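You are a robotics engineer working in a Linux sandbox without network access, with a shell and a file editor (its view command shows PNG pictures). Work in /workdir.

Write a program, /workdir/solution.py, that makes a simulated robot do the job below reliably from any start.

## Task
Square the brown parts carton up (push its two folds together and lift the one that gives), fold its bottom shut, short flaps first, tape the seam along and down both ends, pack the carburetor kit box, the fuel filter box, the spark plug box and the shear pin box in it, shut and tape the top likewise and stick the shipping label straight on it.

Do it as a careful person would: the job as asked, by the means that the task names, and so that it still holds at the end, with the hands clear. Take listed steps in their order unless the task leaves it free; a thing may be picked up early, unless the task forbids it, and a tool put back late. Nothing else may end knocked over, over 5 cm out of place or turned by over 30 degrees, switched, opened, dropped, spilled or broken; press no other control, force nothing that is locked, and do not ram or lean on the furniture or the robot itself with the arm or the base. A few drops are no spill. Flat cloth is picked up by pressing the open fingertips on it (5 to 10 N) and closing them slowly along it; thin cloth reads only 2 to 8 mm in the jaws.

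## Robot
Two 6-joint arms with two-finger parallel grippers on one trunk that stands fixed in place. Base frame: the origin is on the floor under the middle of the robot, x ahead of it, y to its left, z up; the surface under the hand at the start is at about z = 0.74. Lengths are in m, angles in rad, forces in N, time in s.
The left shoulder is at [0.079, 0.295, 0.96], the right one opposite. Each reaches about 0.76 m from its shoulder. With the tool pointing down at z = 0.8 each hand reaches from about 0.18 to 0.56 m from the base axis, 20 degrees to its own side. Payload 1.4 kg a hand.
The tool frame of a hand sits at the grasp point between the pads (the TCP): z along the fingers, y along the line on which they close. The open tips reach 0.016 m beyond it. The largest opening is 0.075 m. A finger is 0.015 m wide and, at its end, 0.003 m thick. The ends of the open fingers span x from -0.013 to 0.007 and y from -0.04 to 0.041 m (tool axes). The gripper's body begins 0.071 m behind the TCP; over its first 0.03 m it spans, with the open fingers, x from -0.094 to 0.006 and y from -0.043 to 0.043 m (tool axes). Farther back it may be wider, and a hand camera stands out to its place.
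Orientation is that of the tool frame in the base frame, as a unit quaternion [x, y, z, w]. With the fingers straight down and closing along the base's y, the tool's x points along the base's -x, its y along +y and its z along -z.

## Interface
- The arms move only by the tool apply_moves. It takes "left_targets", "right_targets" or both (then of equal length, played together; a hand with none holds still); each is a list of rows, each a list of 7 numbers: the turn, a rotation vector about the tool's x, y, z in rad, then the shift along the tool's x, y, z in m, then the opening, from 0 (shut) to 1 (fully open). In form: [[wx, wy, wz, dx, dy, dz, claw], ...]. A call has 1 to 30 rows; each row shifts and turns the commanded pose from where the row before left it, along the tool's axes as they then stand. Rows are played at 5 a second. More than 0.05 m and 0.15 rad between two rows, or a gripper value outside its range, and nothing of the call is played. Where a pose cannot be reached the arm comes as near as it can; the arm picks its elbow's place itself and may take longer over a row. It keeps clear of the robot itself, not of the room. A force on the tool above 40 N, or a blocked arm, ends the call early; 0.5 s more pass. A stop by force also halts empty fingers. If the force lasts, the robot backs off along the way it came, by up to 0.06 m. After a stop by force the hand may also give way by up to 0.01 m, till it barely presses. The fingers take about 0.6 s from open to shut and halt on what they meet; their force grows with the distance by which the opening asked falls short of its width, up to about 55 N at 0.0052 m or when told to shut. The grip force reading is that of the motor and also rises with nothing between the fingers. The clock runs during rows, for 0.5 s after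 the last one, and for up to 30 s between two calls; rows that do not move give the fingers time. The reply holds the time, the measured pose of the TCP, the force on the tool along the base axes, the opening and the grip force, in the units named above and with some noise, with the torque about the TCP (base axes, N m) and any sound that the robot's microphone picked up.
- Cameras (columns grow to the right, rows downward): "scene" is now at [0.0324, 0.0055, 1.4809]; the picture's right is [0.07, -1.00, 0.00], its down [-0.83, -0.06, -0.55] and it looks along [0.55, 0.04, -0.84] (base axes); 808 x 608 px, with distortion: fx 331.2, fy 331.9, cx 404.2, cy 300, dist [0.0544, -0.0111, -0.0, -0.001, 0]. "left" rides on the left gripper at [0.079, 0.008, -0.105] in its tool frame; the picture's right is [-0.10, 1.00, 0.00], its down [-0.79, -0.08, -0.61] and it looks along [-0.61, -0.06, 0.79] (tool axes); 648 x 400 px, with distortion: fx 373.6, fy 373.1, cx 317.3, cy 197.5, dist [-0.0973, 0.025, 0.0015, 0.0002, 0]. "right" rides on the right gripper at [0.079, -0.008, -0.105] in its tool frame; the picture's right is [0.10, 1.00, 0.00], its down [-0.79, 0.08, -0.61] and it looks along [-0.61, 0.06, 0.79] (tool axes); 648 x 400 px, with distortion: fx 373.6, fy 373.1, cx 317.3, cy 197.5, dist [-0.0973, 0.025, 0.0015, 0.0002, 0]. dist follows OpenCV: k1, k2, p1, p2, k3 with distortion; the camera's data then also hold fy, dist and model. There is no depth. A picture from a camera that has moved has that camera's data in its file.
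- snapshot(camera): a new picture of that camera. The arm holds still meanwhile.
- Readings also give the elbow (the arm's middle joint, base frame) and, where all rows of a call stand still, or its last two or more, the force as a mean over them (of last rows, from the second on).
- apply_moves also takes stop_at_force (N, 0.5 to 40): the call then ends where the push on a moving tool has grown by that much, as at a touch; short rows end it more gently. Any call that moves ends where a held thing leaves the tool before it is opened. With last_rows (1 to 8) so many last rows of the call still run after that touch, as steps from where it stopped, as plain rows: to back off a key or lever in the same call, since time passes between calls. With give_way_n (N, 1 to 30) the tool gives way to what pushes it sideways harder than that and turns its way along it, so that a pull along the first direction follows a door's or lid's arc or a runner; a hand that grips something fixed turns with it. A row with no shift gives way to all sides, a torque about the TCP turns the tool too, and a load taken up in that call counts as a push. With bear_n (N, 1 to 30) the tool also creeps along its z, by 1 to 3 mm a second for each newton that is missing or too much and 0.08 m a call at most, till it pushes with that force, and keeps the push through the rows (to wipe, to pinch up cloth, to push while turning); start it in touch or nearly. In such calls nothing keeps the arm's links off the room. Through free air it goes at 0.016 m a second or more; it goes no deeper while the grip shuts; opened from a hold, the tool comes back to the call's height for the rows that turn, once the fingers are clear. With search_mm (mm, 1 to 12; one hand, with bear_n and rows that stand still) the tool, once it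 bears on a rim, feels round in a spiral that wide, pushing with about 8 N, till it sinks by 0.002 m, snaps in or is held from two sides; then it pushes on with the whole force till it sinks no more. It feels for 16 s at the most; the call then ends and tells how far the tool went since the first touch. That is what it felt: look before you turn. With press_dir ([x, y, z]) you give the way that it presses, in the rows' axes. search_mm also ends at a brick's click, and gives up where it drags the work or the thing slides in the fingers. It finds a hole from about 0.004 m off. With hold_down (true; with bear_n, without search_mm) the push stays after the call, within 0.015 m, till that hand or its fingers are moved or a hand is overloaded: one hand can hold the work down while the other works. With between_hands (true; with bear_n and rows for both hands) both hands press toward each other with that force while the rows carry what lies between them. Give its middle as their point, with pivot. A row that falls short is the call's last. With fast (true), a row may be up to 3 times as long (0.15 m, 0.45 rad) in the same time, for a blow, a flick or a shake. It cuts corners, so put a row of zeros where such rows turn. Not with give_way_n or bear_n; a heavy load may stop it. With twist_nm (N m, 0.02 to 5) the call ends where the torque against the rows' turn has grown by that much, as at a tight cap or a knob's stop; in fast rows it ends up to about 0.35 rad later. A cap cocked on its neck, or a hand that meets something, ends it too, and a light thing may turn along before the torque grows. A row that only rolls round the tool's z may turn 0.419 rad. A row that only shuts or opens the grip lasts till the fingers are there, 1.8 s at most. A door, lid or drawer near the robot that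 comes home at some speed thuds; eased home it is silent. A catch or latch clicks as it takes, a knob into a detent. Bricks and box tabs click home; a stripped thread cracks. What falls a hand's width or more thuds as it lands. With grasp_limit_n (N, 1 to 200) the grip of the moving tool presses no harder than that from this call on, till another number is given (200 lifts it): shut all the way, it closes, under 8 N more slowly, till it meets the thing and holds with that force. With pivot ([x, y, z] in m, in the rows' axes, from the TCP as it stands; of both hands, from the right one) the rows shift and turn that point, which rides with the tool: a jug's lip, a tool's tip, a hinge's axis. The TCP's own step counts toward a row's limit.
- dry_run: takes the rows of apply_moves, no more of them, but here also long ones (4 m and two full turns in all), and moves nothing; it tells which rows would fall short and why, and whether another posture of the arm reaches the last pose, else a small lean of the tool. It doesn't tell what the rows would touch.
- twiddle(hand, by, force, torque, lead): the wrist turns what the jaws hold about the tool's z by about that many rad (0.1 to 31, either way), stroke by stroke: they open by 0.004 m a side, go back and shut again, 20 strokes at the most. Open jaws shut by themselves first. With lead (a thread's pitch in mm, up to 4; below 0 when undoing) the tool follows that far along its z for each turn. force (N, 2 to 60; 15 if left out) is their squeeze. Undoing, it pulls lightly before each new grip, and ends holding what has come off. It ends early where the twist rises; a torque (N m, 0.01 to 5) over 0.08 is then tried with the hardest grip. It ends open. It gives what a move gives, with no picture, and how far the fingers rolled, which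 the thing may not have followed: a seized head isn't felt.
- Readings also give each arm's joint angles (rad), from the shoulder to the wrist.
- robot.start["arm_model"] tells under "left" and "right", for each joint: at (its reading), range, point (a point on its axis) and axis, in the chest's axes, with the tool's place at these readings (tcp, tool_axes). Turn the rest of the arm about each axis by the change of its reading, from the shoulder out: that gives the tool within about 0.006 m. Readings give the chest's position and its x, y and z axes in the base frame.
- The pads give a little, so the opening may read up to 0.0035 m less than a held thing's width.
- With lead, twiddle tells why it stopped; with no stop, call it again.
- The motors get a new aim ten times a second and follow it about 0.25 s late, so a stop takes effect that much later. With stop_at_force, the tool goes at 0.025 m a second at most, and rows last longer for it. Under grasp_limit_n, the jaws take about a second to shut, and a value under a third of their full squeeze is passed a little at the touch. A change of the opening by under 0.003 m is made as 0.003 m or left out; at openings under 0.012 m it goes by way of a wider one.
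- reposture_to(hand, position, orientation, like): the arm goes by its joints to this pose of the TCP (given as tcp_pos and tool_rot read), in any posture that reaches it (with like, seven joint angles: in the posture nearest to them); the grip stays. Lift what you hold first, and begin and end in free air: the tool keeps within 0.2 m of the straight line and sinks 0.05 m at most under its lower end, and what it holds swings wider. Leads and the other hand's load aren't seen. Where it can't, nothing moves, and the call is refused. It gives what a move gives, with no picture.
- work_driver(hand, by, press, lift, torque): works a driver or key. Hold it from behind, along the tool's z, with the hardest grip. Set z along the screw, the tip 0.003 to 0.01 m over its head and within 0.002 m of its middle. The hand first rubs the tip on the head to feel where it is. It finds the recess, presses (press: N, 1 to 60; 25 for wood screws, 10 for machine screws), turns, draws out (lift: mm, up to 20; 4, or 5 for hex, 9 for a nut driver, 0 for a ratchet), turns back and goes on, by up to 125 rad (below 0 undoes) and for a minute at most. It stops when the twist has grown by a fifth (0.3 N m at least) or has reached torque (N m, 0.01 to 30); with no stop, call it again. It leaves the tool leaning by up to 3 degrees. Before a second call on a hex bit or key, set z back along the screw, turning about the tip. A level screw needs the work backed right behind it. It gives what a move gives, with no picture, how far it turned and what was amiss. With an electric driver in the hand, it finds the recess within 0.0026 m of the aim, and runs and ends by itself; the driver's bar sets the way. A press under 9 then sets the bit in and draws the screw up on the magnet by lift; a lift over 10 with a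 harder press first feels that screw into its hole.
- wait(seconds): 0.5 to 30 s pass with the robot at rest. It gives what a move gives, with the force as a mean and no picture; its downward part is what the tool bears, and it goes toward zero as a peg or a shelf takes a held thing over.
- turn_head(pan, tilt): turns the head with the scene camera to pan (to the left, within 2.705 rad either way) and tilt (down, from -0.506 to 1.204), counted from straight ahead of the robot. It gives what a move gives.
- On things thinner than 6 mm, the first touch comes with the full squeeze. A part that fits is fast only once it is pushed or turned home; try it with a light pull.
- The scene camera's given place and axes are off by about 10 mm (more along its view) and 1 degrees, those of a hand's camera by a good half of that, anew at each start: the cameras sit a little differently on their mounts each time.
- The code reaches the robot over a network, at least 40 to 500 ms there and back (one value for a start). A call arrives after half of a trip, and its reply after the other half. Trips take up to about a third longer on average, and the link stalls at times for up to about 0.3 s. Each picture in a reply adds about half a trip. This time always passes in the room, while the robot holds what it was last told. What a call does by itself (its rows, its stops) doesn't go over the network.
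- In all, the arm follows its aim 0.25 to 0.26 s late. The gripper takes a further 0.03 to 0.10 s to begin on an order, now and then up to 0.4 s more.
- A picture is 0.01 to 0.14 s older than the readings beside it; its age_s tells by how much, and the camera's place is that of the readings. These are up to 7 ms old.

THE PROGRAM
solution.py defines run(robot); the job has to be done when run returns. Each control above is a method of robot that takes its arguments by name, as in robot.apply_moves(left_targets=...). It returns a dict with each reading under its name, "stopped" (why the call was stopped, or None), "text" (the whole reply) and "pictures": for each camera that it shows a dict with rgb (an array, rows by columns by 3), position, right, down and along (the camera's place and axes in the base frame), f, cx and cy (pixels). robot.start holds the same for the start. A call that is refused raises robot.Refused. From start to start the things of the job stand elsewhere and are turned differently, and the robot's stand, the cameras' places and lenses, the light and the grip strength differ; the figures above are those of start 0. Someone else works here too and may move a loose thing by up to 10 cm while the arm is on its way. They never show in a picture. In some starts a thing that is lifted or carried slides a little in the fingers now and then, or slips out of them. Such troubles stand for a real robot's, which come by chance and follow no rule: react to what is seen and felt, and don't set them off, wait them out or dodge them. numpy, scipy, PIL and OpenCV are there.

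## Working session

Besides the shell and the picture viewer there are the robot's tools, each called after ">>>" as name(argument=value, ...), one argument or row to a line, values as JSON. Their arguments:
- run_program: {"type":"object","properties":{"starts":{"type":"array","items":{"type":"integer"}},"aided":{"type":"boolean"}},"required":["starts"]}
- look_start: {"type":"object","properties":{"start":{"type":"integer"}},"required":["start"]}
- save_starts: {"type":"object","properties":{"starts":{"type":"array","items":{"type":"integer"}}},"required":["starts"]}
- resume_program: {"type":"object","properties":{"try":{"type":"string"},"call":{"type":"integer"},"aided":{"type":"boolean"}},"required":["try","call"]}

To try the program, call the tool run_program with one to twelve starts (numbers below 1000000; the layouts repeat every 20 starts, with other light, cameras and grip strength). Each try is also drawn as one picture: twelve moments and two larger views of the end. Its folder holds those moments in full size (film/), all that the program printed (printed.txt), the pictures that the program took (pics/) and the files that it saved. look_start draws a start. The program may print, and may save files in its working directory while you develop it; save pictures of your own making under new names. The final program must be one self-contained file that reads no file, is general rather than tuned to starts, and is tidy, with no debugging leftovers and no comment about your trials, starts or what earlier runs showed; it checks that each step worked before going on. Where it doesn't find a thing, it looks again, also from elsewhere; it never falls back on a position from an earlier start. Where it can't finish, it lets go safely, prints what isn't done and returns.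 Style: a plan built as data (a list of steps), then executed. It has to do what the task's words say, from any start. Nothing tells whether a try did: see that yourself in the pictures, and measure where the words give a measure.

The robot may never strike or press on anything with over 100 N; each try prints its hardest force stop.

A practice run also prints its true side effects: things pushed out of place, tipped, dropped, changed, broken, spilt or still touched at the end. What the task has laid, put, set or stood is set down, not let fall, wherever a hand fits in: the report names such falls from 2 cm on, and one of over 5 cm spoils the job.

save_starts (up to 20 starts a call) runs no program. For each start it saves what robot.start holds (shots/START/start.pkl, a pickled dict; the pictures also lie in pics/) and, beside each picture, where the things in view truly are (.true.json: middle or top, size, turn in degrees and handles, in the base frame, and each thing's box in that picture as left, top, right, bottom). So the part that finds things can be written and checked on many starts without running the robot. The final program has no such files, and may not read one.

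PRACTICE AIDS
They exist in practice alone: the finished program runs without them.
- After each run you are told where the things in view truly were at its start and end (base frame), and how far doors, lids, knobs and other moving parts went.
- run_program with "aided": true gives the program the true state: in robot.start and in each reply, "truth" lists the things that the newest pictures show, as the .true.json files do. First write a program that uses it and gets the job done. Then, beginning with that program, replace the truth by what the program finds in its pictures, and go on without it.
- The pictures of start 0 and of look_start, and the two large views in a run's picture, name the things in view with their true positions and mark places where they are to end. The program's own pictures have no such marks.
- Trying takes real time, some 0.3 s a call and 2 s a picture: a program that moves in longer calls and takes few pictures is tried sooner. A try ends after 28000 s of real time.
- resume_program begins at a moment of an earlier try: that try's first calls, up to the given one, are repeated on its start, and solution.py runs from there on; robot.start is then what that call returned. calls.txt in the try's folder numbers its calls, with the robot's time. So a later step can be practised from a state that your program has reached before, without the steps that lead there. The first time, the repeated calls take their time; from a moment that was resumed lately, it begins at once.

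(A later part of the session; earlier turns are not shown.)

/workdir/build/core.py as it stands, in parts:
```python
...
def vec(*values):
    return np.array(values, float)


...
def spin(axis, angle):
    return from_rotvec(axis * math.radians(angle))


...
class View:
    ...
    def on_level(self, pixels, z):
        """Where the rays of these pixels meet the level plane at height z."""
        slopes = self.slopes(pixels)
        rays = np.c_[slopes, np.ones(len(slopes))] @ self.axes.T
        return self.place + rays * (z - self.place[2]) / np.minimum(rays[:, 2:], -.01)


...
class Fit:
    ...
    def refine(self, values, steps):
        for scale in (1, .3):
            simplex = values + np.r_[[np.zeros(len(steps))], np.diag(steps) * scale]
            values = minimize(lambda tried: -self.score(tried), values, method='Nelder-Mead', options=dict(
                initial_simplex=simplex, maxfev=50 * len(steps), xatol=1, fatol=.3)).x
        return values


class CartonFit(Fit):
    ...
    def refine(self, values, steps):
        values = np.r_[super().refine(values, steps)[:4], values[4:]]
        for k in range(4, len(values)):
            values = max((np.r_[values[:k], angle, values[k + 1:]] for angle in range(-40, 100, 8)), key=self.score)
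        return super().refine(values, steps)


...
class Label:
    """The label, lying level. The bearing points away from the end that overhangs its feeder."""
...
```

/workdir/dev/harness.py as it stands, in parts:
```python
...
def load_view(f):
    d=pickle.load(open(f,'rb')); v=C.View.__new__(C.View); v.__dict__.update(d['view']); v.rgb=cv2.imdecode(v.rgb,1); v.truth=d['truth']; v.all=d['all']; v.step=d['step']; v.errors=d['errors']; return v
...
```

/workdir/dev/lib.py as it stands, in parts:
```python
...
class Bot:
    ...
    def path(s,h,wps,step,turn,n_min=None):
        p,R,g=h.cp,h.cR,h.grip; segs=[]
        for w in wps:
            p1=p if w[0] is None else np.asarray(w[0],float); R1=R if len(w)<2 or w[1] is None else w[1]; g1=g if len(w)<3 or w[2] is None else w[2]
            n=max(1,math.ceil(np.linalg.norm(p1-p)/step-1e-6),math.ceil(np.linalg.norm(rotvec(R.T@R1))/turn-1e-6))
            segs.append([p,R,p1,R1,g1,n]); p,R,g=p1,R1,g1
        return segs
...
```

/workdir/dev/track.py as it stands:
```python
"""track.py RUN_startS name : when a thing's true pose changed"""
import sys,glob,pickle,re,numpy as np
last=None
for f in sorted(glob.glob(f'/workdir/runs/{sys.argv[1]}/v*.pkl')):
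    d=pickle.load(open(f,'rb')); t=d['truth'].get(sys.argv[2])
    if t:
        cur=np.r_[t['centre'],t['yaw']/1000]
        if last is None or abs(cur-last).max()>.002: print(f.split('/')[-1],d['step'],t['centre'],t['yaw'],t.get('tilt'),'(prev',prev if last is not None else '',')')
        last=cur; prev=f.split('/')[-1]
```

View /workdir/pics/a.png

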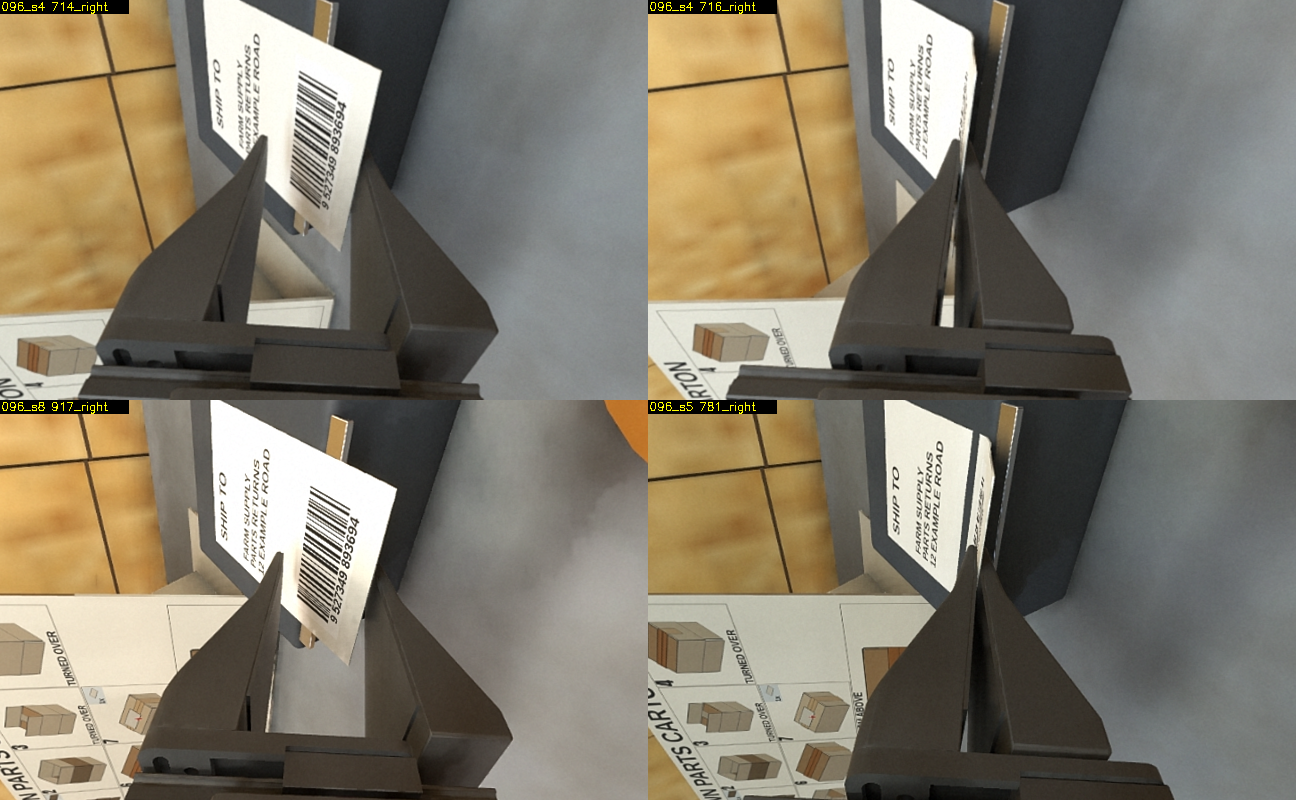

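```bash
cd /workdir && cat > /tmp/oh.py <<'E'
import sys
sys.path.insert(0,'/workdir/dev')
import harness as H
from core import *
v=H.load_view('runs/096_start4/v714_right.pkl'); t=v.all['shipping label']; print(v.all.get('label feeder'))
l=Label(vec(.675,-.238,.805),-2.,.805); print(l.refine(v,True).quality,l.place,l.bearing)
for name,px in (('bar near',(336,5)),('bar near',(330,40)),('bar far',(320,3)),('bar far',(316,32)),('bar near2',(305,235)),('bar far2',(295,228))):
    print(name,((v.on_level(px,l.place[2])[0]-l.place)@spin(Z,l.bearing)+X*.057)*1e3)
E
python3 /tmp/oh.py; awk '/^== 11/{c++} c>=1' runs/096_start10/log.txt | cut -c1-260 | grep -v "  @" | head -24; dev/py dev/track.py 096_start10 "red tape gun" | tail -12
```

```text
{'name': 'label feeder', 'centre': [0.7, -0.243, 0.777], 'size': [0.12, 0.118, 0.075], 'yaw': -92.0, 'tilt': 0, 'foot_top_z': [0.74, 0.815]}
0.9364906435571192 [ 0.676 -0.239  0.805] -2.2489602226524457
bar near [ 22.344 -50.386   0.   ]
bar near [ 22.992 -39.781   0.   ]
bar far [ 29.898 -49.189   0.   ]
bar far [ 30.351 -40.178   0.   ]
bar near2 [22.748 50.12   0.   ]
bar far2 [30.537 51.863  0.   ]
== 11 lay the gun down and check the bottom tape (call 351, t 596)
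#352 R 363,-373,832 e9,6,23 o0 stopped in row 29 (right hand): the held thing left the tool; the commanded pose is now th heard: thud | bbf90 fbf90 lbf90 lw88 rbf90
  print: Trying to lay the gun down and check the bottom tape: a move ended early (stopped in row 29 (right hand): the held thing
TROUBLE 11 Trouble('a move ended early (stopped in row 29 (right hand): the held thing left the tool; the commanded pose is now the measured one)')
#353 look scene | C[401,-50,869]y155t90 bbf90 lbf90 lw88 rbf90
#354 L 259,503,1100 e-1,2,-5 o75   | C[401,-50,869]y155t90 bbf90 lbf90 lw88 rbf90
#355 R 363,-373,905 e-1,0,-6 o0   | C[401,-50,869]y155t90 bbf90 lbf90 lw88 rbf90
#356 reposture_to   | C[401,-50,869]y155t90 bbf90 lbf90 lw88 rbf90
#357 L 258,503,1025 e-2,3,-5 o75   | C[401,-50,869]y155t90 bbf90 lbf90 lw88 rbf90
#358 R 261,-499,1025 e0,1,-5 o75   | C[401,-50,869]y155t90 bbf90
#359 wait   | C[401,-50,869]y155t90 bbf90
== 9 take the tape gun for the bottom (call 359, t 614)
#360 look scene | C[401,-50,869]y155t90 bbf90
    carton [398,-49] -24.2 -4.2 [96.3,97.5,55.3,89.3] 98 (err [-3,1] 1 true 90,90,90,90)
#361 look scene | C[401,-50,869]y155t90 bbf90
    find tape gun None
#362 turn_head   | C[401,-50,869]y155t90 bbf90
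#363 look scene | C[401,-50,869]y155t90 bbf90
    find tape gun None
#364 turn_head   | C[401,-50,869]y155t90 bbf90
#365 look scene | C[401,-50,869]y155t90 bbf90
    find tape gun None
#366 turn_head   | C[401,-50,869]y155t90 bbf90
#367 R 558,-272,1104 e-2,-2,3 o75   | C[401,-50,869]y155t90 bbf90 fbf90 lbf90 lw88 rbf90
v004_scene.pkl look round [0.328, -0.419, 0.769] -6.0 0 (prev  )
v288_scene.pkl take the tape gun for the bottom [0.361, -0.419, 0.769] -106.0 0 (prev v277_scene.pkl )
v305_scene.pkl tape the bottom [0.349, -0.419, 0.807] -107.0 1 (prev v291_scene.pkl )
v321_scene.pkl tape the bottom [0.497, -0.094, 1.084] -24.0 90 (prev v305_scene.pkl )
v330_scene.pkl tape the bottom [0.258, 0.016, 1.069] -25.0 91 (prev v321_scene.pkl )
v350_scene.pkl tape the bottom [0.25, 0.022, 1.135] -24.0 91 (prev v330_scene.pkl )
v353_scene.pkl lay the gun down and check the bottom tape [0.474, -0.428, 0.789] -91.0 90 (prev v350_scene.pkl )
```

```bash
cd /workdir && ls runs/096_start10/v3[45]*; python3 dev/views.py 2 2 430,180,780,480 $(ls runs/096_start10/v3[456]*scene* | tail -4)
```

```text
runs/096_start10/v350_scene.pkl
runs/096_start10/v353_scene.pkl
```

View /workdir/pics/a.png

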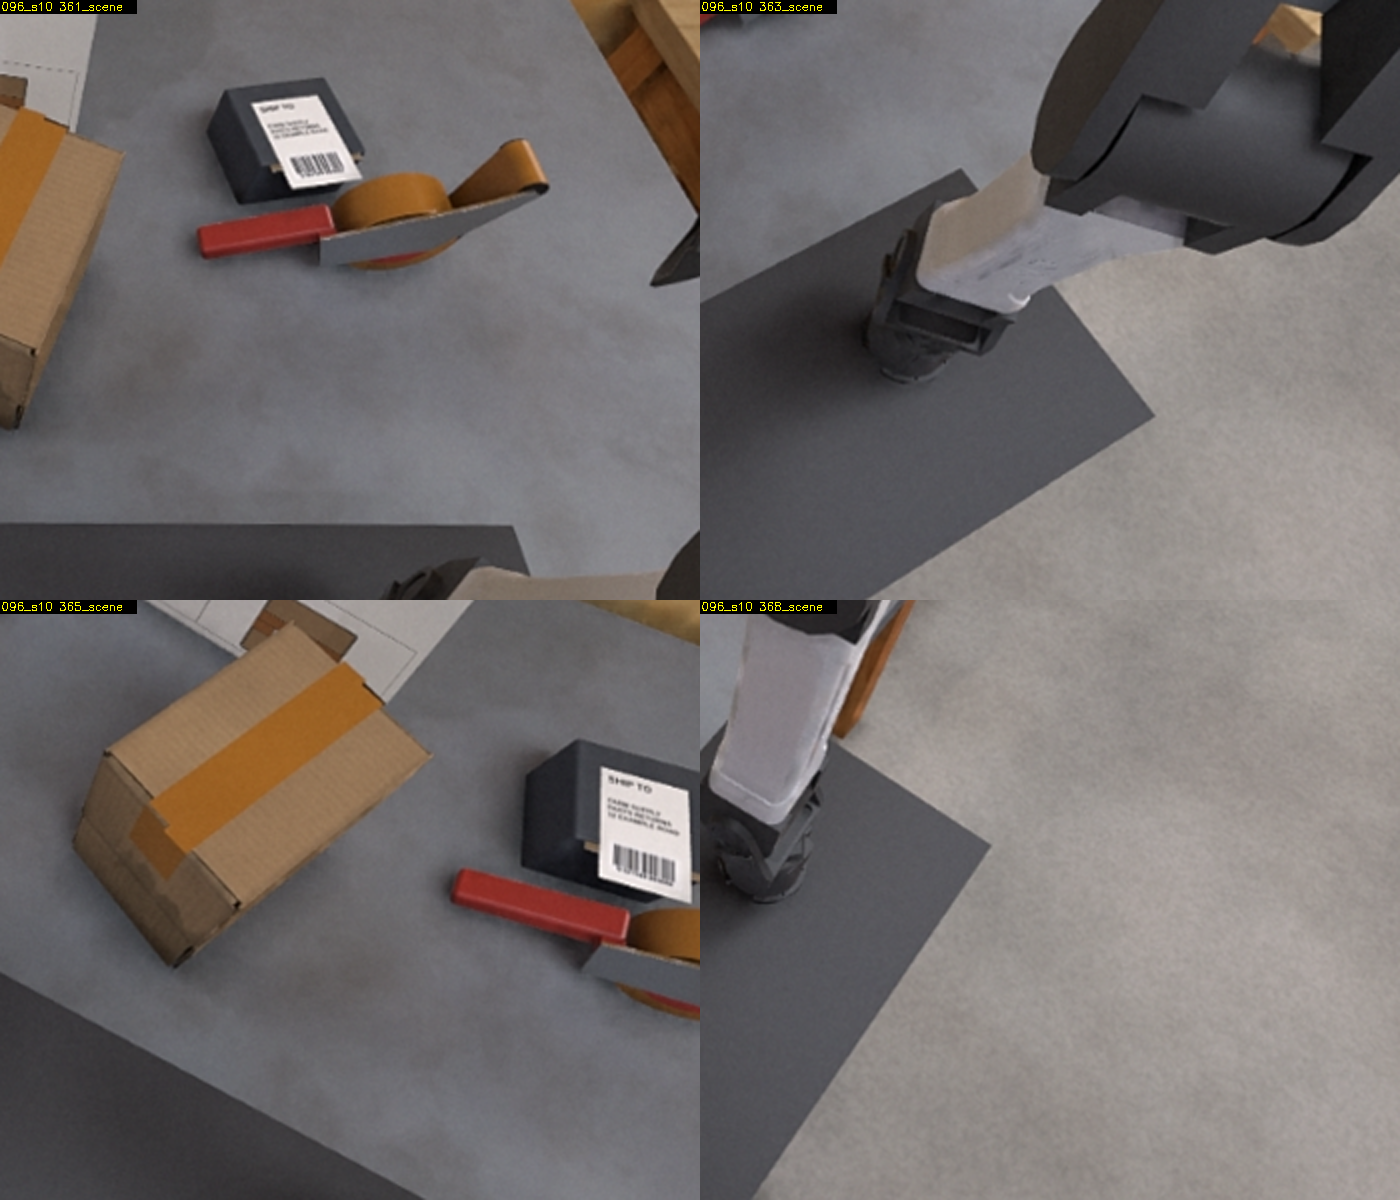

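```bash
cd /workdir && for f in runs/0[6-9]*_start*/log.txt; do awk -v f=$(basename $(dirname $f)) '/^== /{s=$2" "$3" "$4" "$5" "$6} /^#.*held thing left/{split($0,a,"stopped in"); h=($0~/thud/)?"thud":""; print f,s,"|",a[1],substr(a[2],1,8),h}' $f; done | cut -c1-150 | tail -50; cat src/62_square.py
```

```text
075_start0 1 move the boxes out | #119 L 564,162,789 e-4,1,-8 o35   row 6 ( 
075_start10 1 move the boxes out | #97 L 293,146,794 e-1,1,-4 o21   row 6 ( 
081_start17 1 move the boxes out | #77 L 360,392,803 e0,1,1 o13   row 6 ( 
082_start16 10 tape the bottom (call | #502 R 302,-483,919 e-196,-347,-278 o0   row 5 ( 
082_start16 10 tape the bottom (call | #532 L 367,-32,955 e17,-34,62 o30 R 496,-92,1002 e8,-10,-32 o22   row 1 ( 
085_start16 8 turn the tape gun | #250 R 323,-334,804 e2,1,2 o0   row 15  
086_start16 1 move the boxes out | #77 L 397,269,810 e-2,1,-3 o11   row 6 ( 
094_start16 8 turn the tape gun | #263 R 243,-460,793 e-1,1,-3 o0   row 5 ( 
094_start16 17 pack the carburetor kit | #463 L 420,354,809 e-2,-2,-2 o42   row 6 ( 
094_start16 20 pack the shear pin | #579 L 247,389,799 e-2,-1,-3 o25   row 5 ( 
096_start10 11 lay the gun down | #352 R 363,-373,832 e9,6,23 o0   row 29  thud
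096_start11 19 pack the spark plug | #524 L 330,309,800 e-2,-3,-3 o32   row 6 ( 
096_start4 28 take the label (call | #717 R 636,-239,830 e-8,-2,-71 o0   row 8 ( 
096_start5 1 move the boxes out | #79 L 481,452,792 e1,2,2 o11   row 3 ( 
096_start5 1 move the boxes out | #81 R 268,-502,1031 e0,-1,-80 o75   row 1 ( 
096_start8 19 pack the spark plug | #653 L 410,242,795 e-4,2,-8 o33   row 6 ( 
096_start8 26 put the tape gun | #869 R 364,-415,801 e4,26,-6 o0   row 9 ( 
096_start9 1 move the boxes out | #101 L 358,281,854 e-32,-150,51 o23   row 6 ( 
096_start9 9 take the tape gun | #328 R 414,-452,800 e-5,5,-7 o0   row 6 ( 
# ---------------------------------------------------------------------------------------------
# Squaring the carton
# ---------------------------------------------------------------------------------------------

NAIL = vec(0, WIDEST / 2, .016)      # the inner face of one open fingertip
PINNING = 16


def pin_and_nail(flat):
    return (Goal(flat.point(.015, -.03, .012), tool(flat.bearing - 88, 33, -85), 0),
            Goal(flat.point(-.155, -.075, 0), tool(flat.bearing + 15, 28, -76), 1, at=NAIL))


def raising_ease(job, flat):
    """How easy it is to raise and take the flap of the flat carton, if it lies like this."""
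    (left, right), (pin, nail), blocks = job.body.arms, pin_and_nail(flat), job.blocks(job.flat)
    hold = flap_hold(flat.point(-.053, .03, .009), spin(Z, flat.bearing), 44, grip=.85)
    return min(10 * job.table.inset(nail.place), left.comfort(replace(pin, push=-PINNING * Z), blocks),
               *(right.comfort(goal, blocks) for goal in (nail, replace(nail, push=-5 * Z), nail.shifted(Z * .05),
                                                          hold, hold.shifted(-hold.turn[:, 2] * .055))))


def drag_flat(job, spot):
    """Press a fingertip of each hand on the flat carton and slide it to a spot."""
    body, flat, blocks = job.body, job.flat, job.blocks(job.flat)
    count = 2 + int(flat.way_to(spot) / .03)
    poses = [flat.toward(spot, share) for share in np.linspace(0, 1, count)]

    def track(arm, ahead, aside, bearing, tilt, roll):
        points = np.array([pose.point(ahead, arm.side * aside, .011) for pose in poses])
        pull = 2.8 * unit(points[-1] - points[0] + 1e-6)
        return [Goal(point, tool(-arm.side * bearing, tilt, -arm.side * roll), 0, pull - 8 * Z) for point in points]

    def easiest(arm, ahead):
        """A fingertip only grips while it leans by no more than 30 degrees."""
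        tracks = [track(arm, ahead, aside, *turn) for aside in (.085, .12, .06) for turn in (
            (0, 10, 0), (20, 20, 0), (20, 30, 0), (50, 30, 0), (50, 30, 85), (80, 30, 85))]
        return max(((min(arm.comfort(goal, blocks) for goal in (goals[0], goals[-1])), goals) for goals in tracks),
                   key=lambda pair: min(.3, pair[0]))

    both = max(([easiest(arm, ahead) for arm in body.arms] for ahead in (0, .04, -.04, .09, -.085)),
               key=lambda pairs: min(.3, pairs[0][0], pairs[1][0]))
    tracks = {arm: goals for arm, (_, goals) in zip(body.arms, both)}
    note('drag', spot.place, float(spot.bearing), both[0][0], both[1][0])  #DEV
    for arm, goals in tracks.items():
        job.travel(arm, goals[0].shifted(Z * .04, push=NOTHING))
    job.confirm(flat)
    body.move({arm: [replace(goals[0], push=push) for push in (NOTHING, -8 * Z)] for arm, goals in tracks.items()}, step=.01)
    lag = dict.fromkeys(tracks, NOTHING)
    for k in [*range(1, count), -1]:
        body.move({arm: [goals[k].shifted(lag[arm])] for arm, goals in tracks.items()}, step=.01)
        misses = {arm: goals[k].place - arm.point() for arm, goals in tracks.items()}
        if any(size(miss) > .03 or miss[2] > .011 for miss in misses.values()):
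            break
        lag = {arm: (lag[arm] + .6 * at_height(miss, 0)).clip(-.02, .02) for arm, miss in misses.items()}
    body.move({arm: [arm.here(), arm.here().shifted(Z * .05)] for arm in tracks}, step=.015)
    flat.place, flat.bearing = spot.place, spot.bearing
    job.park()


def place_flat(job):
    """Slide the flat carton to where both hands can work on it."""
    flat, blocks = job.flat, job.blocks(job.flat)

    def room(spot):
        return min(spot.block().floor_gap(block) for block in blocks if block.half[2])

    def merit(spot):
        if room(spot) < .005:
            return room(spot) - 1
        squeeze = min(room(flat), room(spot), .015) - min(room(flat.toward(spot, share)) for share in (.25, .5, .75))
        return min(raising_ease(job, spot), 10 * room(spot) + .1, .35) - .6 * flat.way_to(spot) - 30 * max(0, squeeze)

    for _ in range(4):
        job.find(flat)
        note('ease', raising_ease(job, flat))  #DEV
        if raising_ease(job, flat) > .13:
            return
        drag_flat(job, max((FlatCarton(vec(x, y, TABLE), bearing) for x in np.arange(.38, .49, .015)
                            for y in np.arange(-.14, .09, .02) for bearing in range(-18, 19, 6)), key=merit))
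    raise Trouble('the flat carton cannot be brought within reach')


def meet_edge(body, flat, nail):
    """Bring the fingertip against the flap, or under it if it is partly raised; returns where its crease is.

    The fingertip would stick on the table, so it skims just above.
    """
    right, ahead, floor = body.right, level(flat.bearing), body.right.point(NAIL)[2] - TABLE
    body.creep(right, *[replace(nail, place=flat.point(back, -.075, floor + .004))
                        for back in (-.155, -.15, -.143, -.136, -.129, -.122)])
    body.go(right, replace(nail, place=at_height(right.point(NAIL), TABLE + floor + .002), push=5 * ahead - Z), step=.006)
    miss = right.point(NAIL) - flat.point(-.128, -.075, floor)
    note('edge', floor, miss @ ahead, miss[2])  #DEV
    if miss @ ahead < -.018:
        raise Trouble('the fingertip does not reach the edge of the flap')
    if miss @ ahead > .016 or miss[2] > .009:
        return flat.point(-.053, -.075, floor + .004)
    return right.point(NAIL) + ahead * Carton.FLAP


def raise_flap(job):
    """The left hand pins the flat carton, and a right fingertip bends its upper bottom flap up."""
    body, flat = job.body, job.flat
    left, right = body.arms
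    place_flat(job)
    ahead, (pin, nail) = level(flat.bearing), pin_and_nail(flat)
    job.travel(left, pin.shifted(Z * .04))
    job.travel(right, nail.shifted(Z * .04))
    job.confirm(flat)
    body.move({left: [pin, replace(pin, push=-PINNING * Z)], right: [nail, replace(nail, push=-5 * Z)]}, step=.01)
    pin = replace(pin, place=left.point())
    body.go(left, replace(pin, push=-PINNING * Z - 2 * ahead))
    crease, force, last = meet_edge(body, flat, nail), 7, None

    def ray(angle):
        return Z * sin(angle) - ahead * cos(angle)

    for _ in range(14):
        reached = atan((right.point(NAIL) - crease)[2], (crease - right.point(NAIL)) @ ahead)
        note('flap', reached, size(right.point(NAIL) - crease), force)  #DEV
        if last is not None and last < 25 and reached > last + 35 and size(right.point(NAIL) - crease) > .065:
            raise Trouble('the fingertip has slipped off the flap')
        if reached > 70:
            break
        if last is not None and reached - last < 5:
            force = min(force + 1, 14)
        last, target = reached, min(reached + 12, 74)
        push = force * ray((reached + target) / 2 + 90) - 4 * ray((reached + target) / 2)
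        try:
            body.move({left: [replace(pin, push=at_height(-.6 * push, -PINNING))],
                       right: [replace(nail, place=crease + Carton.FLAP * ray(target), push=push)]}, step=.01)
        except Trouble:
            if reached < 50:
                raise
            break
    body.move({left: [replace(pin, push=-10 * Z), pin.shifted(Z * .02)],
               right: [replace(nail, place=flat.point(back, -.075, up)) for back, up in ((-.11, .06), (-.15, .05))]},
              step=.015)
    body.go(left, pin.shifted(vec(0, .15, .13)))
    body.go(right, replace(nail, place=flat.point(-.16, -.10, .13)))
    job.park()
    body.look()


def flap_hold(corner, wall, angle, **more):
    """The right hand on the raised flap, given the left end of its crease and its wall's axes."""
    inward = wall @ vec(cos(angle), 0, -sin(angle))
    return Goal(corner - wall[:, 1] * .095 - inward * .043, frame(inward, -wall[:, 1]), **more)


def pinch_flap(job):
    body, flat = job.body, job.flat
    right = body.right
    hold = flap_hold(flat.point(-.053, .03, .009), spin(Z, flat.bearing), 44, grip=.85)
    job.travel(right, hold.shifted(-hold.turn[:, 2] * .055))
    body.look(right)  #DEV
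    body.go(right, hold, step=.01)
    body.set_grip(right, 0, grasp_limit_n=200)
    body.look(right)  #DEV
    if not .0012 < right.opening < .009:
        raise Trouble('the flap is not between the fingers')
    right.put_back = partial(lay_flat, body, hold)


def lay_flat(body, hold):
    right = body.right
    if right.opening > .001:
        body.go(right, hold.shifted(Z * .08, grip=0), replace(hold, grip=0), step=.015)
    body.release(right, hold.grip)
    body.go(right, right.here().shifted(-right.turn()[:, 2] * .055), step=.015)


def unfolding(share):
    """The held wall's corner and axes, and the axes of the wall beside it, part way through."""
    def part(first, last):
        return first + (last - first) * share

    beside = spin(Z, part(5, 50)) @ spin(Y, part(8, 34)) @ spin(X, -part(12, 16))
    corner = vec(part(.33, .45), part(-.06, -.01), part(.96, 1.09) + .4 * share * (1 - share))
    return corner, beside @ spin(X, 176 * share), beside


def unfold(job):
    """Lift the carton by the flap and roll it against the left hand, so that its folds close in."""
    body = job.body
    left, right = body.arms

    def hands(share, lead):
        corner, wall, beside = unfolding(share)
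        post = Goal(corner + beside @ vec(.035, .105, .005 - lead), tool(-62 - 6 * share, 46 + 20 * share, -45), 0)
        return post, flap_hold(corner, wall, 36, grip=0)

    post, hold = hands(0, -.05)
    body.go(right, right.here().shifted(Z * .08), hold)
    body.travel(left, post.shifted(vec(0, .08, .03)), job.blocks())
    body.go(left, post)
    for shares in ((0, .1, .2, .3), (.4, .5, .6), (.7, .8, .9, 1)):
        posts, holds = zip(*[hands(share, .015 * share) for share in shares])
        body.move({left: posts, right: holds}, step=.02)
        body.look()  #DEV
    post, hold = hands(1, .04)
    body.go(left, post, step=.01)
    body.wait(4)
    body.look()  #DEV
    corner, _, beside = unfolding(1)
    body.go(left, *[replace(post, place=corner + beside @ spin(X, angle) @ vec(.035, .105, .005)) for angle in (20, 40)],
            Goal(vec(.38, .2, 1.15), tool(-50, 70, -45)), step=.02)
    job.park(left)
    body.look()  #DEV


def stand_up(job):
    """Stand the squared carton bottom up, bend the held flap straight again and let go."""
    body = job.body
    right = body.right
    carton = Carton(*job.poses['working'], np.zeros(4))
    wall = np.c_[-Z, carton.along, -carton.across]
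    corner = carton.point(Carton.LENGTH / 2, -Carton.WIDTH / 2, -Carton.BOARD)
    start, lying, _ = unfolding(1)
    body.go(right, *[flap_hold(start + (corner + Z * .035 - start) * share, blend(lying, wall, share), 36)
                     for share in (.25, .5, .75, 1)])
    body.look()  #DEV
    body.go(right, flap_hold(corner - Z * .005, wall, 35), step=.01)
    right.put_back = None
    corner = corner - Z * .005 + right.point() - flap_hold(corner - Z * .005, wall, 35).place
    body.go(right, *[flap_hold(corner, wall, angle, push=-5 * Z) for angle in (35, 25, 15, 5)], step=.01)
    body.look()  #DEV
    here = right.here()
    body.go(right, here)
    body.set_grip(right, .8)
    body.go(right, here.shifted(Z * .03), here.shifted(vec(-.01, -.03, .06)), step=.015)
    job.carton = carton
    job.park()
    job.see_carton()
```

```bash
cd /workdir && awk '/^== 10/{c++} c==1' runs/096_start8/log.txt | cut -d'|' -f1 | cut -c1-150 | sed -n '1,200p' | grep -v "^#.*look" | tail -62 | head -56
```

```text
    roller [-130,11,-14] [-125,20,-12] [3,-2]
#257 L 449,-22,923 e26,-21,43 o0 R 178,76,1047 e-18,9,-29 o22   
    roller [-128,5,-18] [-123,16,-15] [0,-2]
#258 L 449,-24,923 e45,-29,46 o0 R 176,73,1048 e-33,22,-23 o22   
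    roller [-128,3,-17] [-122,15,-14] [-3,-3]
#259 L 450,-23,923 e45,-29,46 o0 R 176,70,1042 e-33,21,-16 o22   
    roller [-128,3,-24] [-123,12,-21] [-5,-5]
#260 L 451,-23,923 e45,-29,46 o0 R 176,68,1027 e-33,20,-16 o22  heard: rip 
    roller [-128,1,-39] [-122,11,-36] [-5,-7]
#261 L 451,-23,923 e45,-29,46 o0 R 176,67,1015 e-32,20,-15 o22   
    roller [-128,1,-51] [-125,10,-50] [-6,-8]
#262 L 450,-23,923 e36,-26,45 o0 R 193,59,1021 e-28,12,-33 o22   
    roller [-127,-3,-58] [-124,6,-58] [-3,-5]
#263 L 451,-22,922 e37,-24,45 o0 R 214,54,1034 e-32,13,-43 o22  heard: snap 
    roller [-129,-1,-56] [-125,10,-56] [-3,-4]
#264 L 451,-21,923 e15,-17,40 o0 R 197,59,1039 e-4,-5,-45 o22   
    roller [-153,-7,-52] [-154,4,-55] [2,0]
#265 L 472,35,981 e0,-1,-2 o0   
#266 L 261,500,1033 e1,0,3 o75   
#267 R 217,56,1160 e-4,-2,-43 o22   
    roller [-157,0,62] [-159,8,59] [2,-1]
  print: Trying to tape the bottom: the tape does not run in one piece down the near end.
TROUBLE 10 Trouble('the tape does not run in one piece down the near end')
  @ near_end:1988 < tape:2004 < carry_out:2549
#269 L 259,498,1115 e-2,-2,2 o75   
#270 R 214,53,1242 e-2,2,-42 o22   
#271 L 258,499,1031 e-1,0,2 o75   
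#272 R 415,-379,803 e-10,7,-8 o22   
#273 R 414,-379,752 e-2,-2,6 o22   
#274 R 414,-379,748 e-2,-2,3 o60   
#275 R 409,-381,838 e-4,-2,-4 o60   
#276 R 259,-502,1027 e0,-2,-2 o75   
#277 wait   
== 9 take the tape gun for the bottom (call 277, t 439)
    carton [404,-33] -17.3 -3.8 [96.4,99.8,58.8,89.8] 96 (err [-8,9] 1 true 90,91,90,90)
    carton [405,-33] -17.0 -3.2 [96.5,99.3,60.7,88.1] 96 (err [-7,9] 1 true 90,91,90,90)
#280 L 433,95,848 e-3,2,5 o9   
#281 R 361,-154,848 e1,1,5 o9   
#282 L 436,92,831 e0,0,8 o19 R 359,-154,827 e-1,0,4 o19   
#283 L 428,79,828 e9,25,-2 o74 R 361,-144,825 e-17,-28,-14 o74   
    span 157m
#285 L 425,80,835 e5,26,-16 o74 R 360,-144,833 e-20,-29,-25 o74   
    span 156m
#286 L 442,76,846 e14,28,-5 o74 R 362,-144,841 e-16,-28,-19 o74   
    span 156m
#287 L 451,70,845 e15,29,-5 o74 R 355,-143,840 e-19,-28,-22 o74   
    lag [-4,-2,4] [-3,-2,0]
#289 L 449,68,829 e17,27,6 o74 R 350,-145,824 e-21,-26,-12 o74   
#290 L 456,78,826 e-1,0,3 o10 R 340,-158,820 e-3,-3,-2 o10   
#291 L 452,79,833 e-5,2,-9 o10 R 338,-158,838 e-6,-3,-4 o10   
#292 L 262,501,1033 e1,2,3 o75   
#293 R 258,-502,1028 e-2,-2,-2 o75   
    carton [408,-40] -24.4 -3.6 [96.1,99.3,57.4,88.2] 97 (err [-8,9] 1 true 90,91,90,90)
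    find tape gun ([409,-328,769] -83.6 80 100)
#296 R 416,-379,821 e0,-2,4 o60   
    confirm tape gun 0
```

```bash
cd /workdir && awk '/^== 2 /{c++} c==1' runs/096_start15/log.txt | cut -c1-330 | grep -v miss | head -48
```

```text
== 2 raise a flap of the flat carton (call 133, t 194)
#134 look scene | 
    find flat carton ([426,-59,740] -27.8 97 100)
    ease -122m
    drag [455,0,740] -18.0 645m 899m
#135 L 466,18,796 e0,1,4 o0   | lw2
#136 R 388,-133,796 e2,1,5 o0   | lw2
#137 look scene | lw2
    confirm flat carton 0
#138 L 463,18,750 e11,-9,26 o0 R 386,-133,752 e12,8,16 o0   | lw2
#139 L 468,30,750 e9,-33,26 o0 R 391,-124,752 e-10,-17,12 o0   | lw2
#140 L 477,57,750 e9,-31,24 o0 R 409,-101,751 e-9,-16,14 o0   | lw2
#141 L 482,79,750 e11,-30,23 o0 R 427,-82,751 e-9,-16,16 o0   | lw2
#142 L 483,79,750 e12,-31,23 o0 R 426,-82,750 e-10,-16,15 o0   | lw2
#143 L 478,82,790 e-4,3,-8 o0 R 424,-85,792 e-2,-3,-7 o0   | lw2
#144 L 264,502,1031 e3,2,1 o74   | lw2
#145 R 262,-503,1031 e2,-3,1 o75   | 
#146 look scene | 
    find flat carton ([454,-7,740] -19.9 97 100)
    ease 289m
#147 L 460,-39,797 e1,1,4 o0   | lw2
#148 R 315,-34,801 e0,2,3 o75   | lw2
#149 look scene | lw2
    confirm flat carton 0
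#150 L 453,-37,757 e11,-34,73 o0 R 314,-34,759 e8,8,13 o75   | lw2
#151 L 456,-39,760 e30,-41,69 o0   | lw2
#152 R 312,-36,759 e-2,0,-4 o75   | lw2
#153 R 317,-41,760 e-2,-3,-5 o75   | lw2
#154 R 325,-41,763 e-2,-3,-4 o75   | lw2
#155 R 331,-44,764 e-2,-3,-3 o75   | lw2
#156 R 336,-44,766 e-4,-2,-1 o75   | lw2
#157 R 337,-44,764 e-10,0,-1 o75   | lw2
#158 R 337,-45,763 e-18,6,-6 o75   | lw2
    edge 2m -2m 4m
    flap 0m 75m 7
#159 L 452,-36,756 e32,-40,65 o0 R 337,-46,768 e-31,0,-37 o75  right hand out of reach, approached as far as the arm can: row 4 (row 4: the arm would meet the other arm; short by 0.008 m and 0.017 rad) | bbf-4 lw2
  print: Trying to raise a flap of the flat carton: the right hand falls short of its goal.
TROUBLE 2 Trouble('the right hand falls short of its goal')
  @ play:605 < move:632 < raise_flap:1443 < carry_out:2549
#160 look scene | bbf-4 lw2
#161 L 449,-34,832 e-3,3,-5 o0   | lw2
#162 reposture_to   | lw2
#163 R 356,-57,847 e-1,-2,-12 o75  right hand out of reach, approached as far as the arm can: row 6 (row 6: the arm would meet the other arm; short by 0.005 m and 0.0 rad) | lw2
#164 reposture_to   | lw2
#165 L 262,496,1024 e1,-3,-5 o74   | lw2
#166 R 259,-500,1026 e0,0,-4 o75   | 
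#167 wait   | 
```

```bash
cd /workdir && cat dev/lat.py | head -30; python3 dev/lat.py 094 095 096 | cut -c1-210
```

```text
import sys,glob,re,numpy as np
rows=[]
for run in sys.argv[1:]:
  for d in sorted(glob.glob(f'/workdir/runs/{run}_start*'),key=lambda s:int(s.rsplit('start')[1])):
    try: T=open(d+'/log.txt').read()
    except OSError: continue
    for m in re.finditer(r'== (\d+) tape the (\w+).*?(?=\n==|\nEND)',T,re.S):
        s=m.group(); P=re.findall(r'#\d+ (.*)\n(?:    GAP.*\n)*    roller \[([-\d,]+)\] \[([-\d,]+)\]',s)
        far,top,near=[],[],[]
        for l,a,b in P:
            a,b=np.array(a.split(','),int),np.array(b.split(','),int); n=l.count('rip'); t=f"{b[1]}{'R'*n}{'S'*l.count('snap')}"
            e=re.search(r'R \S+ e(-?\d+),(-?\d+)',l); f=np.hypot(int(e.group(1)),int(e.group(2)))
            if b[0]>112 and f>35: far.append(t)
            elif -100<b[0]<=112: top.append(t)
            elif b[0]<-115 and f>25: near.append(t)
        err=[np.array(b.split(','),int)[1]-np.array(a.split(','),int)[1] for l,a,b in P]
        if P: print(d.split('/')[-1].replace('start',''),m.group(2)[:1],f'err {err[0]} {err[len(err)//2]} {err[-2]} |',*far,'|',*top,'|',*near,'TROUBLE'*('TROUBLE' in s))
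094_3 b err 4 -3 38 | 0R -2R -4 0 3R 5 | 9R 0R 3R -2R 0R 2R 0R -2RR -2R 9 6 | 36 38 36 37 38S TROUBLE
094_3 b err -6 -9 36 | -10R -10 -11R -9 -10 -9R -9 | 0 -9R -6R -8R -9R -8R -6R -7RR -10R | 33 34 37 34 36S TROUBLE
094_3 b err -5 -4 -4 | -9R -11 -11R -10 -8R -8 | 0 -7R -7R -7R -6R -5R -5R -3RR -5R -7 | -3R -2 -1R -1R -4 -1S 
094_3 t err 1 -1 0 | -2R -3R -5 -6R -2 | 5R -3 -1R -2R -3R -4R -4R -2R -5 -6 | 1R 0R -2 -1R -3RSS 
094_7 b err 12 8 7 | 8R 4 4 8R 8 8R | 13 13R 7R 6R 7R 8R 6R 7R 5RR 4 4 4 | 6 6R 6 7R 7S 
094_7 t err 7 1 4 | 6R 1 1R -1 2 0R | 8 4 5R 0R -1R 0R 2R 3R 1R 2R -3 -2R -1 | 4 4R 4 5R 4S 
094_16 b err 5 -5 -1 | -2R -4 -5 -5R -5 -2R | 0 0 -3 -2R -1 -4R -5R -4R -3R -3R -3RR | -2 0R 1 1R 0 1S 
094_16 t err -2 -7 -4 | -3R -9 -11 -9R -7 | 0R 2 -7R -4 -5R -5R -5R -6R -4R -2RR | -11R -5R 0 0R -1 -3S 
095_0 b err 5 -1 2 | 1R -1R -2 -1R 1 | 8 2R -1R 1R 1R 0R 1R 1RR 1R -1 | 3R 2R 2 2R -1S 
095_0 t err 2 -4 0 | 4R -2 -4 -4R -2 -2 | 3R 1 -3R -1 -1R -2R -3R 0R -1R -2RR -5 | 0 0R 1 0R 0S 
095_3 b err 4 -1 4 | 2R -1R -1 1 0R 2 | 8 3R 3R 1R 0R 1R 2R 1RR 1R -2 | 4R 4 5R 3R -1S 
095_3 t err 3 1 4 | 3R 1 0 -1R 1 5R | 7 1 2 2R 0R 2R 2R 2R 2RR -3 | 2 2R 4 4R 4S 
095_9 b err 5 -1 1 | 2R -2R -4 -3 1R 0 | 9 5 5R -1 -3R -2R 0R 0R -1R -4RR -5 -6 -3 | 0 2 1R 1R -2 0S 
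095_9 t err 3 1 4 | 3R -2R -1 -3 -1R | 6 0R 1R -1R 1R 0R 2R -1RR 0R -2 -2 -4R -1 | 3 4 5R 2R 3 4S 
095_17 b err -1 -5 -4 | -4R -6R -7 -4 -4R -5 | 0 -2R -4R -8R -4R -4R -4R -3RR -3R -8 | -3R -3 -2R -2R -5 -5S 
095_17 t err 2 -3 2 | -1R -1R -2 -3 -3R | -1 -2R -4R -3R -2R -1R -2R 0R -2RR -4 | 4R 3 1R -1R 0 3S 
096_1 b err 9 2 4 | 6R 4R 1 3 4R 6 | 13R 7R 7R 4R 3R 4R 3R 6RR 5R 0 | 1R 6R 6 7R 3S 
096_1 t err 9 3 4 | 9R 8 4 2R 4 10R | 9 5 2R 4R 5R 5R 6R 3R 6RR 5R | 9R 7R 5R 4 7S 
096_2 b err 5 1 6 | 1R -1R -3 0 1R 3 | 10R 4R 4R 3R 2R 1R 2R 6RR 3R 2 | 6R 6R 8R 7 6S 
096_2 t err 10 6 9 | 7R 6 4R 3R 3 | 8 9R 3R 5R 3R 6R 7R 8R 7R 4 2R | 10R 8 10R 10 10RSS 
096_4 b err 6 0 1 | 6R 1R -2 2R 6 9R | 8 2 4R 4R 2R 3R 2R 1RR 1R -1 -2 -2 | 1R 3 3R 2R 0S 
096_4 t err 7 4 5 | 8R 5R 3 3R 5 6 | 11 4R 3 4R 4R 5R 4R 5R 4RR 0 | 4R 5R 6 6R 7S 
096_5 b err 5 1 7 | 1R 0R -2 -1 0R 1 | 6 6 2R 1R -2R 0R 2R 2R 2RR 0R -3 -6 | 2R 5R 3 3R 0S 
096_5 t err 7 0 5 | 4R 1 -3R 0 0R 5 | 8 2R 0R 2R 3R 2R 2R 3R 2R -2 -3 -5R -4 | 6R 6R 3R 4 2RSS 
096_8 b err 8 5 11 | 9R 4 1R 2 4 7R | 8 8R 6 4R 6R 6R 6R 8R 7RR 6 5 7 | 15 12 11R 10 6 10S TROUBLE
096_8 b err 19 16 19 | 20 17 14 15 16R 15 13R 12 18 16 | 20 22 16 15 16 16S 15 16 14 15 14 13 | 24 21 20 19 16 17 26 TROUBLE
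096_8 b err 8 6 10 | 7R 3R 2 5 4R 6 | 12 9 5R 4 5R 4R 8R 6R 6R 6RR 7 6 | 12R 11R 11 11R 8 10S 
096_8 t err 3 1 6 | 6R 1 -1R -4 -1R | 3 3 1R -1R -1R 1R 1R 2R 3R 3RR 2 | 5 8R 8 10R 7 9S 
096_9 b err 8 3 5 | 2R 0R -1 2 8R 2 | 9 8 4R 5 3R 3R 4R 3R 5R 0RR -1 -1 0 2 | 4 6 5R 3R 2 4S 
096_9 t err 10 3 5 | 9R 6 3R 3 4R 5 | 11R 6 6R 5R 5R 4R 4R 2RR 1R 0 -2 -1R | 7 5 3R 5R 4 6S 
096_10 b err 2 1 2 | 0R -4 -4 -2R -3R -3 | 2 1R -3R -1R -3R 0R 1R 1RR 1R -2 -3 | 3R 3R 2 2R 2S 
096_11 b err 5 0 11 | 2R 1R 1 0R -1 1 | 8 3R 3R 1R 1R 3R 0R 1R 2RR 0 -2 | 8R 9R 7 7R 6S 
096_11 t err 5 3 5 | 3R 3 -1 0R 3 3 | 4 0 3R 3R 2R 3R 4R 5RR 3R 1 1 -1R | 6 6R 2 2R 4S 
096_13 b err 1 -2 11 | -2R -5 -6 -2R -1 1R | 2 2R -3R -2R -1R -1R 0R 0RR -1R -3 -3 -2 | 6R 6 7R 6R 2S 
096_13 t err -2 -3 -1 | -2R -5 -7R -8 -7R -6 | -2R -3 -9R -7R -5R -5R -3R -2R -4R -7R -7 -7 | 1 1R -1 -2R -3S 
096_14 b err 5 0 10 | 0R -3R -5 -2 -1R 0 | 6 3 1R 3 1R 2R 3R 3R 2R -2R -3 -4 -4 -2 | 10R 11R 11 9R 7 7S 
096_14 t err 6 -2 2 | 4R 0 -3 -1R 1 3 | 5R 4 2 4R 0R 0R 1R 2R 0RR -3R -3R -3 -7 -3 | 1R 1R 3 1R 2 4S 
096_15 b err 1 -4 -1 | -2R -5 -3 -4R -1 | 6R -2R 0 0R -1R -3R 0RR -3R -5 | 0R -2R -2 -3R -4S 
096_15 t err 7 -3 -1 | 3R 2 0 1R 0 | 7R 1R 3R 2R 2R 0R 1R 0R -1RR | 2R 1R -1 -1R 0S 
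096_18 b err 1 1 6 | 0R -2R -3 -3R -1 -1 | 4R 5 0R 0R 1R 2R 4R 4RR 3R 0 -1 | 4R 4R 4 6R 4S 
096_18 t err 0 0 3 | 1R -3R -6 -5R -5 -2 | 0 -2 -2 0R -1R -2R -1R 1R 4R 2R -3R | 2R 3R 2 2R 3S 
```

```bash
cd /workdir && awk '/^== 10/{c++} c==2' runs/096_start8/log.txt | grep -E "look|gun|bias|shifted|==" | cut -c1-100 | head; awk '/^== 9/{c++} c>=1' runs/096_start8/log.txt | grep -E "  gun|find tape" | head -8; ls runs/096_start8/v[23]*scene*; python3 dev/views.py 3 1.6 290,130,590,430 $(awk '/^== 10/{c++} c==2' runs/096_start8/log.txt | grep "look scene" | head -3 | sed 's/#\([0-9]*\).*/runs\/096_start8\/v\1_scene.pkl/') $(awk '/^== 24/{c++} c==1' runs/096_start8/log.txt | grep "look scene" | head -3 | sed 's/#\([0-9]*\).*/runs\/096_start8\/v\1_scene.pkl/')
```

```text
== 10 tape the bottom (call 302, t 478)
#311 look scene | bbf90 btf2 fbf90 lbf91 lw87 rbf90
    shifted [10,-1,0] 159m
    bias [-5,-3,-5]
#332 look scene | bbf90 btf2 fbf90 lbf91 lw88 rbf90
#341 look scene | bbf90 fbf90 lbf91 lw88 rbf90
#362 look scene | bbf90 fbf90 lbf91 lw88 rbf90
== 9 take the tape gun for the bottom (call 371, t 591)
#372 look scene | C[425,-57,869]y156t90
#373 look scene | C[425,-57,869]y156t90
    find tape gun ([412,-327,769] -85.1 80 100)
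    gun [8,11,-3]
    find tape gun ([409,-328,769] -83.6 80 100)
    gun [7,14,-2]
    find tape gun ([407,-332,769] -81.5 81 100)
    gun [7,9,-3]
    find tape gun ([412,-337,769] -84.1 80 100)
    gun [10,11,0]
runs/096_start8/v202_scene.pkl
runs/096_start8/v203_scene.pkl
runs/096_start8/v205_scene.pkl
runs/096_start8/v219_scene.pkl
runs/096_start8/v238_scene.pkl
runs/096_start8/v247_scene.pkl
runs/096_start8/v268_scene.pkl
runs/096_start8/v278_scene.pkl
runs/096_start8/v279_scene.pkl
runs/096_start8/v284_scene.pkl
runs/096_start8/v288_scene.pkl
runs/096_start8/v294_scene.pkl
runs/096_start8/v295_scene.pkl
runs/096_start8/v297_scene.pkl
runs/096_start8/v311_scene.pkl
runs/096_start8/v332_scene.pkl
runs/096_start8/v341_scene.pkl
runs/096_start8/v362_scene.pkl
runs/096_start8/v372_scene.pkl
runs/096_start8/v373_scene.pkl
runs/096_start8/v375_scene.pkl
runs/096_start8/v389_scene.pkl
```

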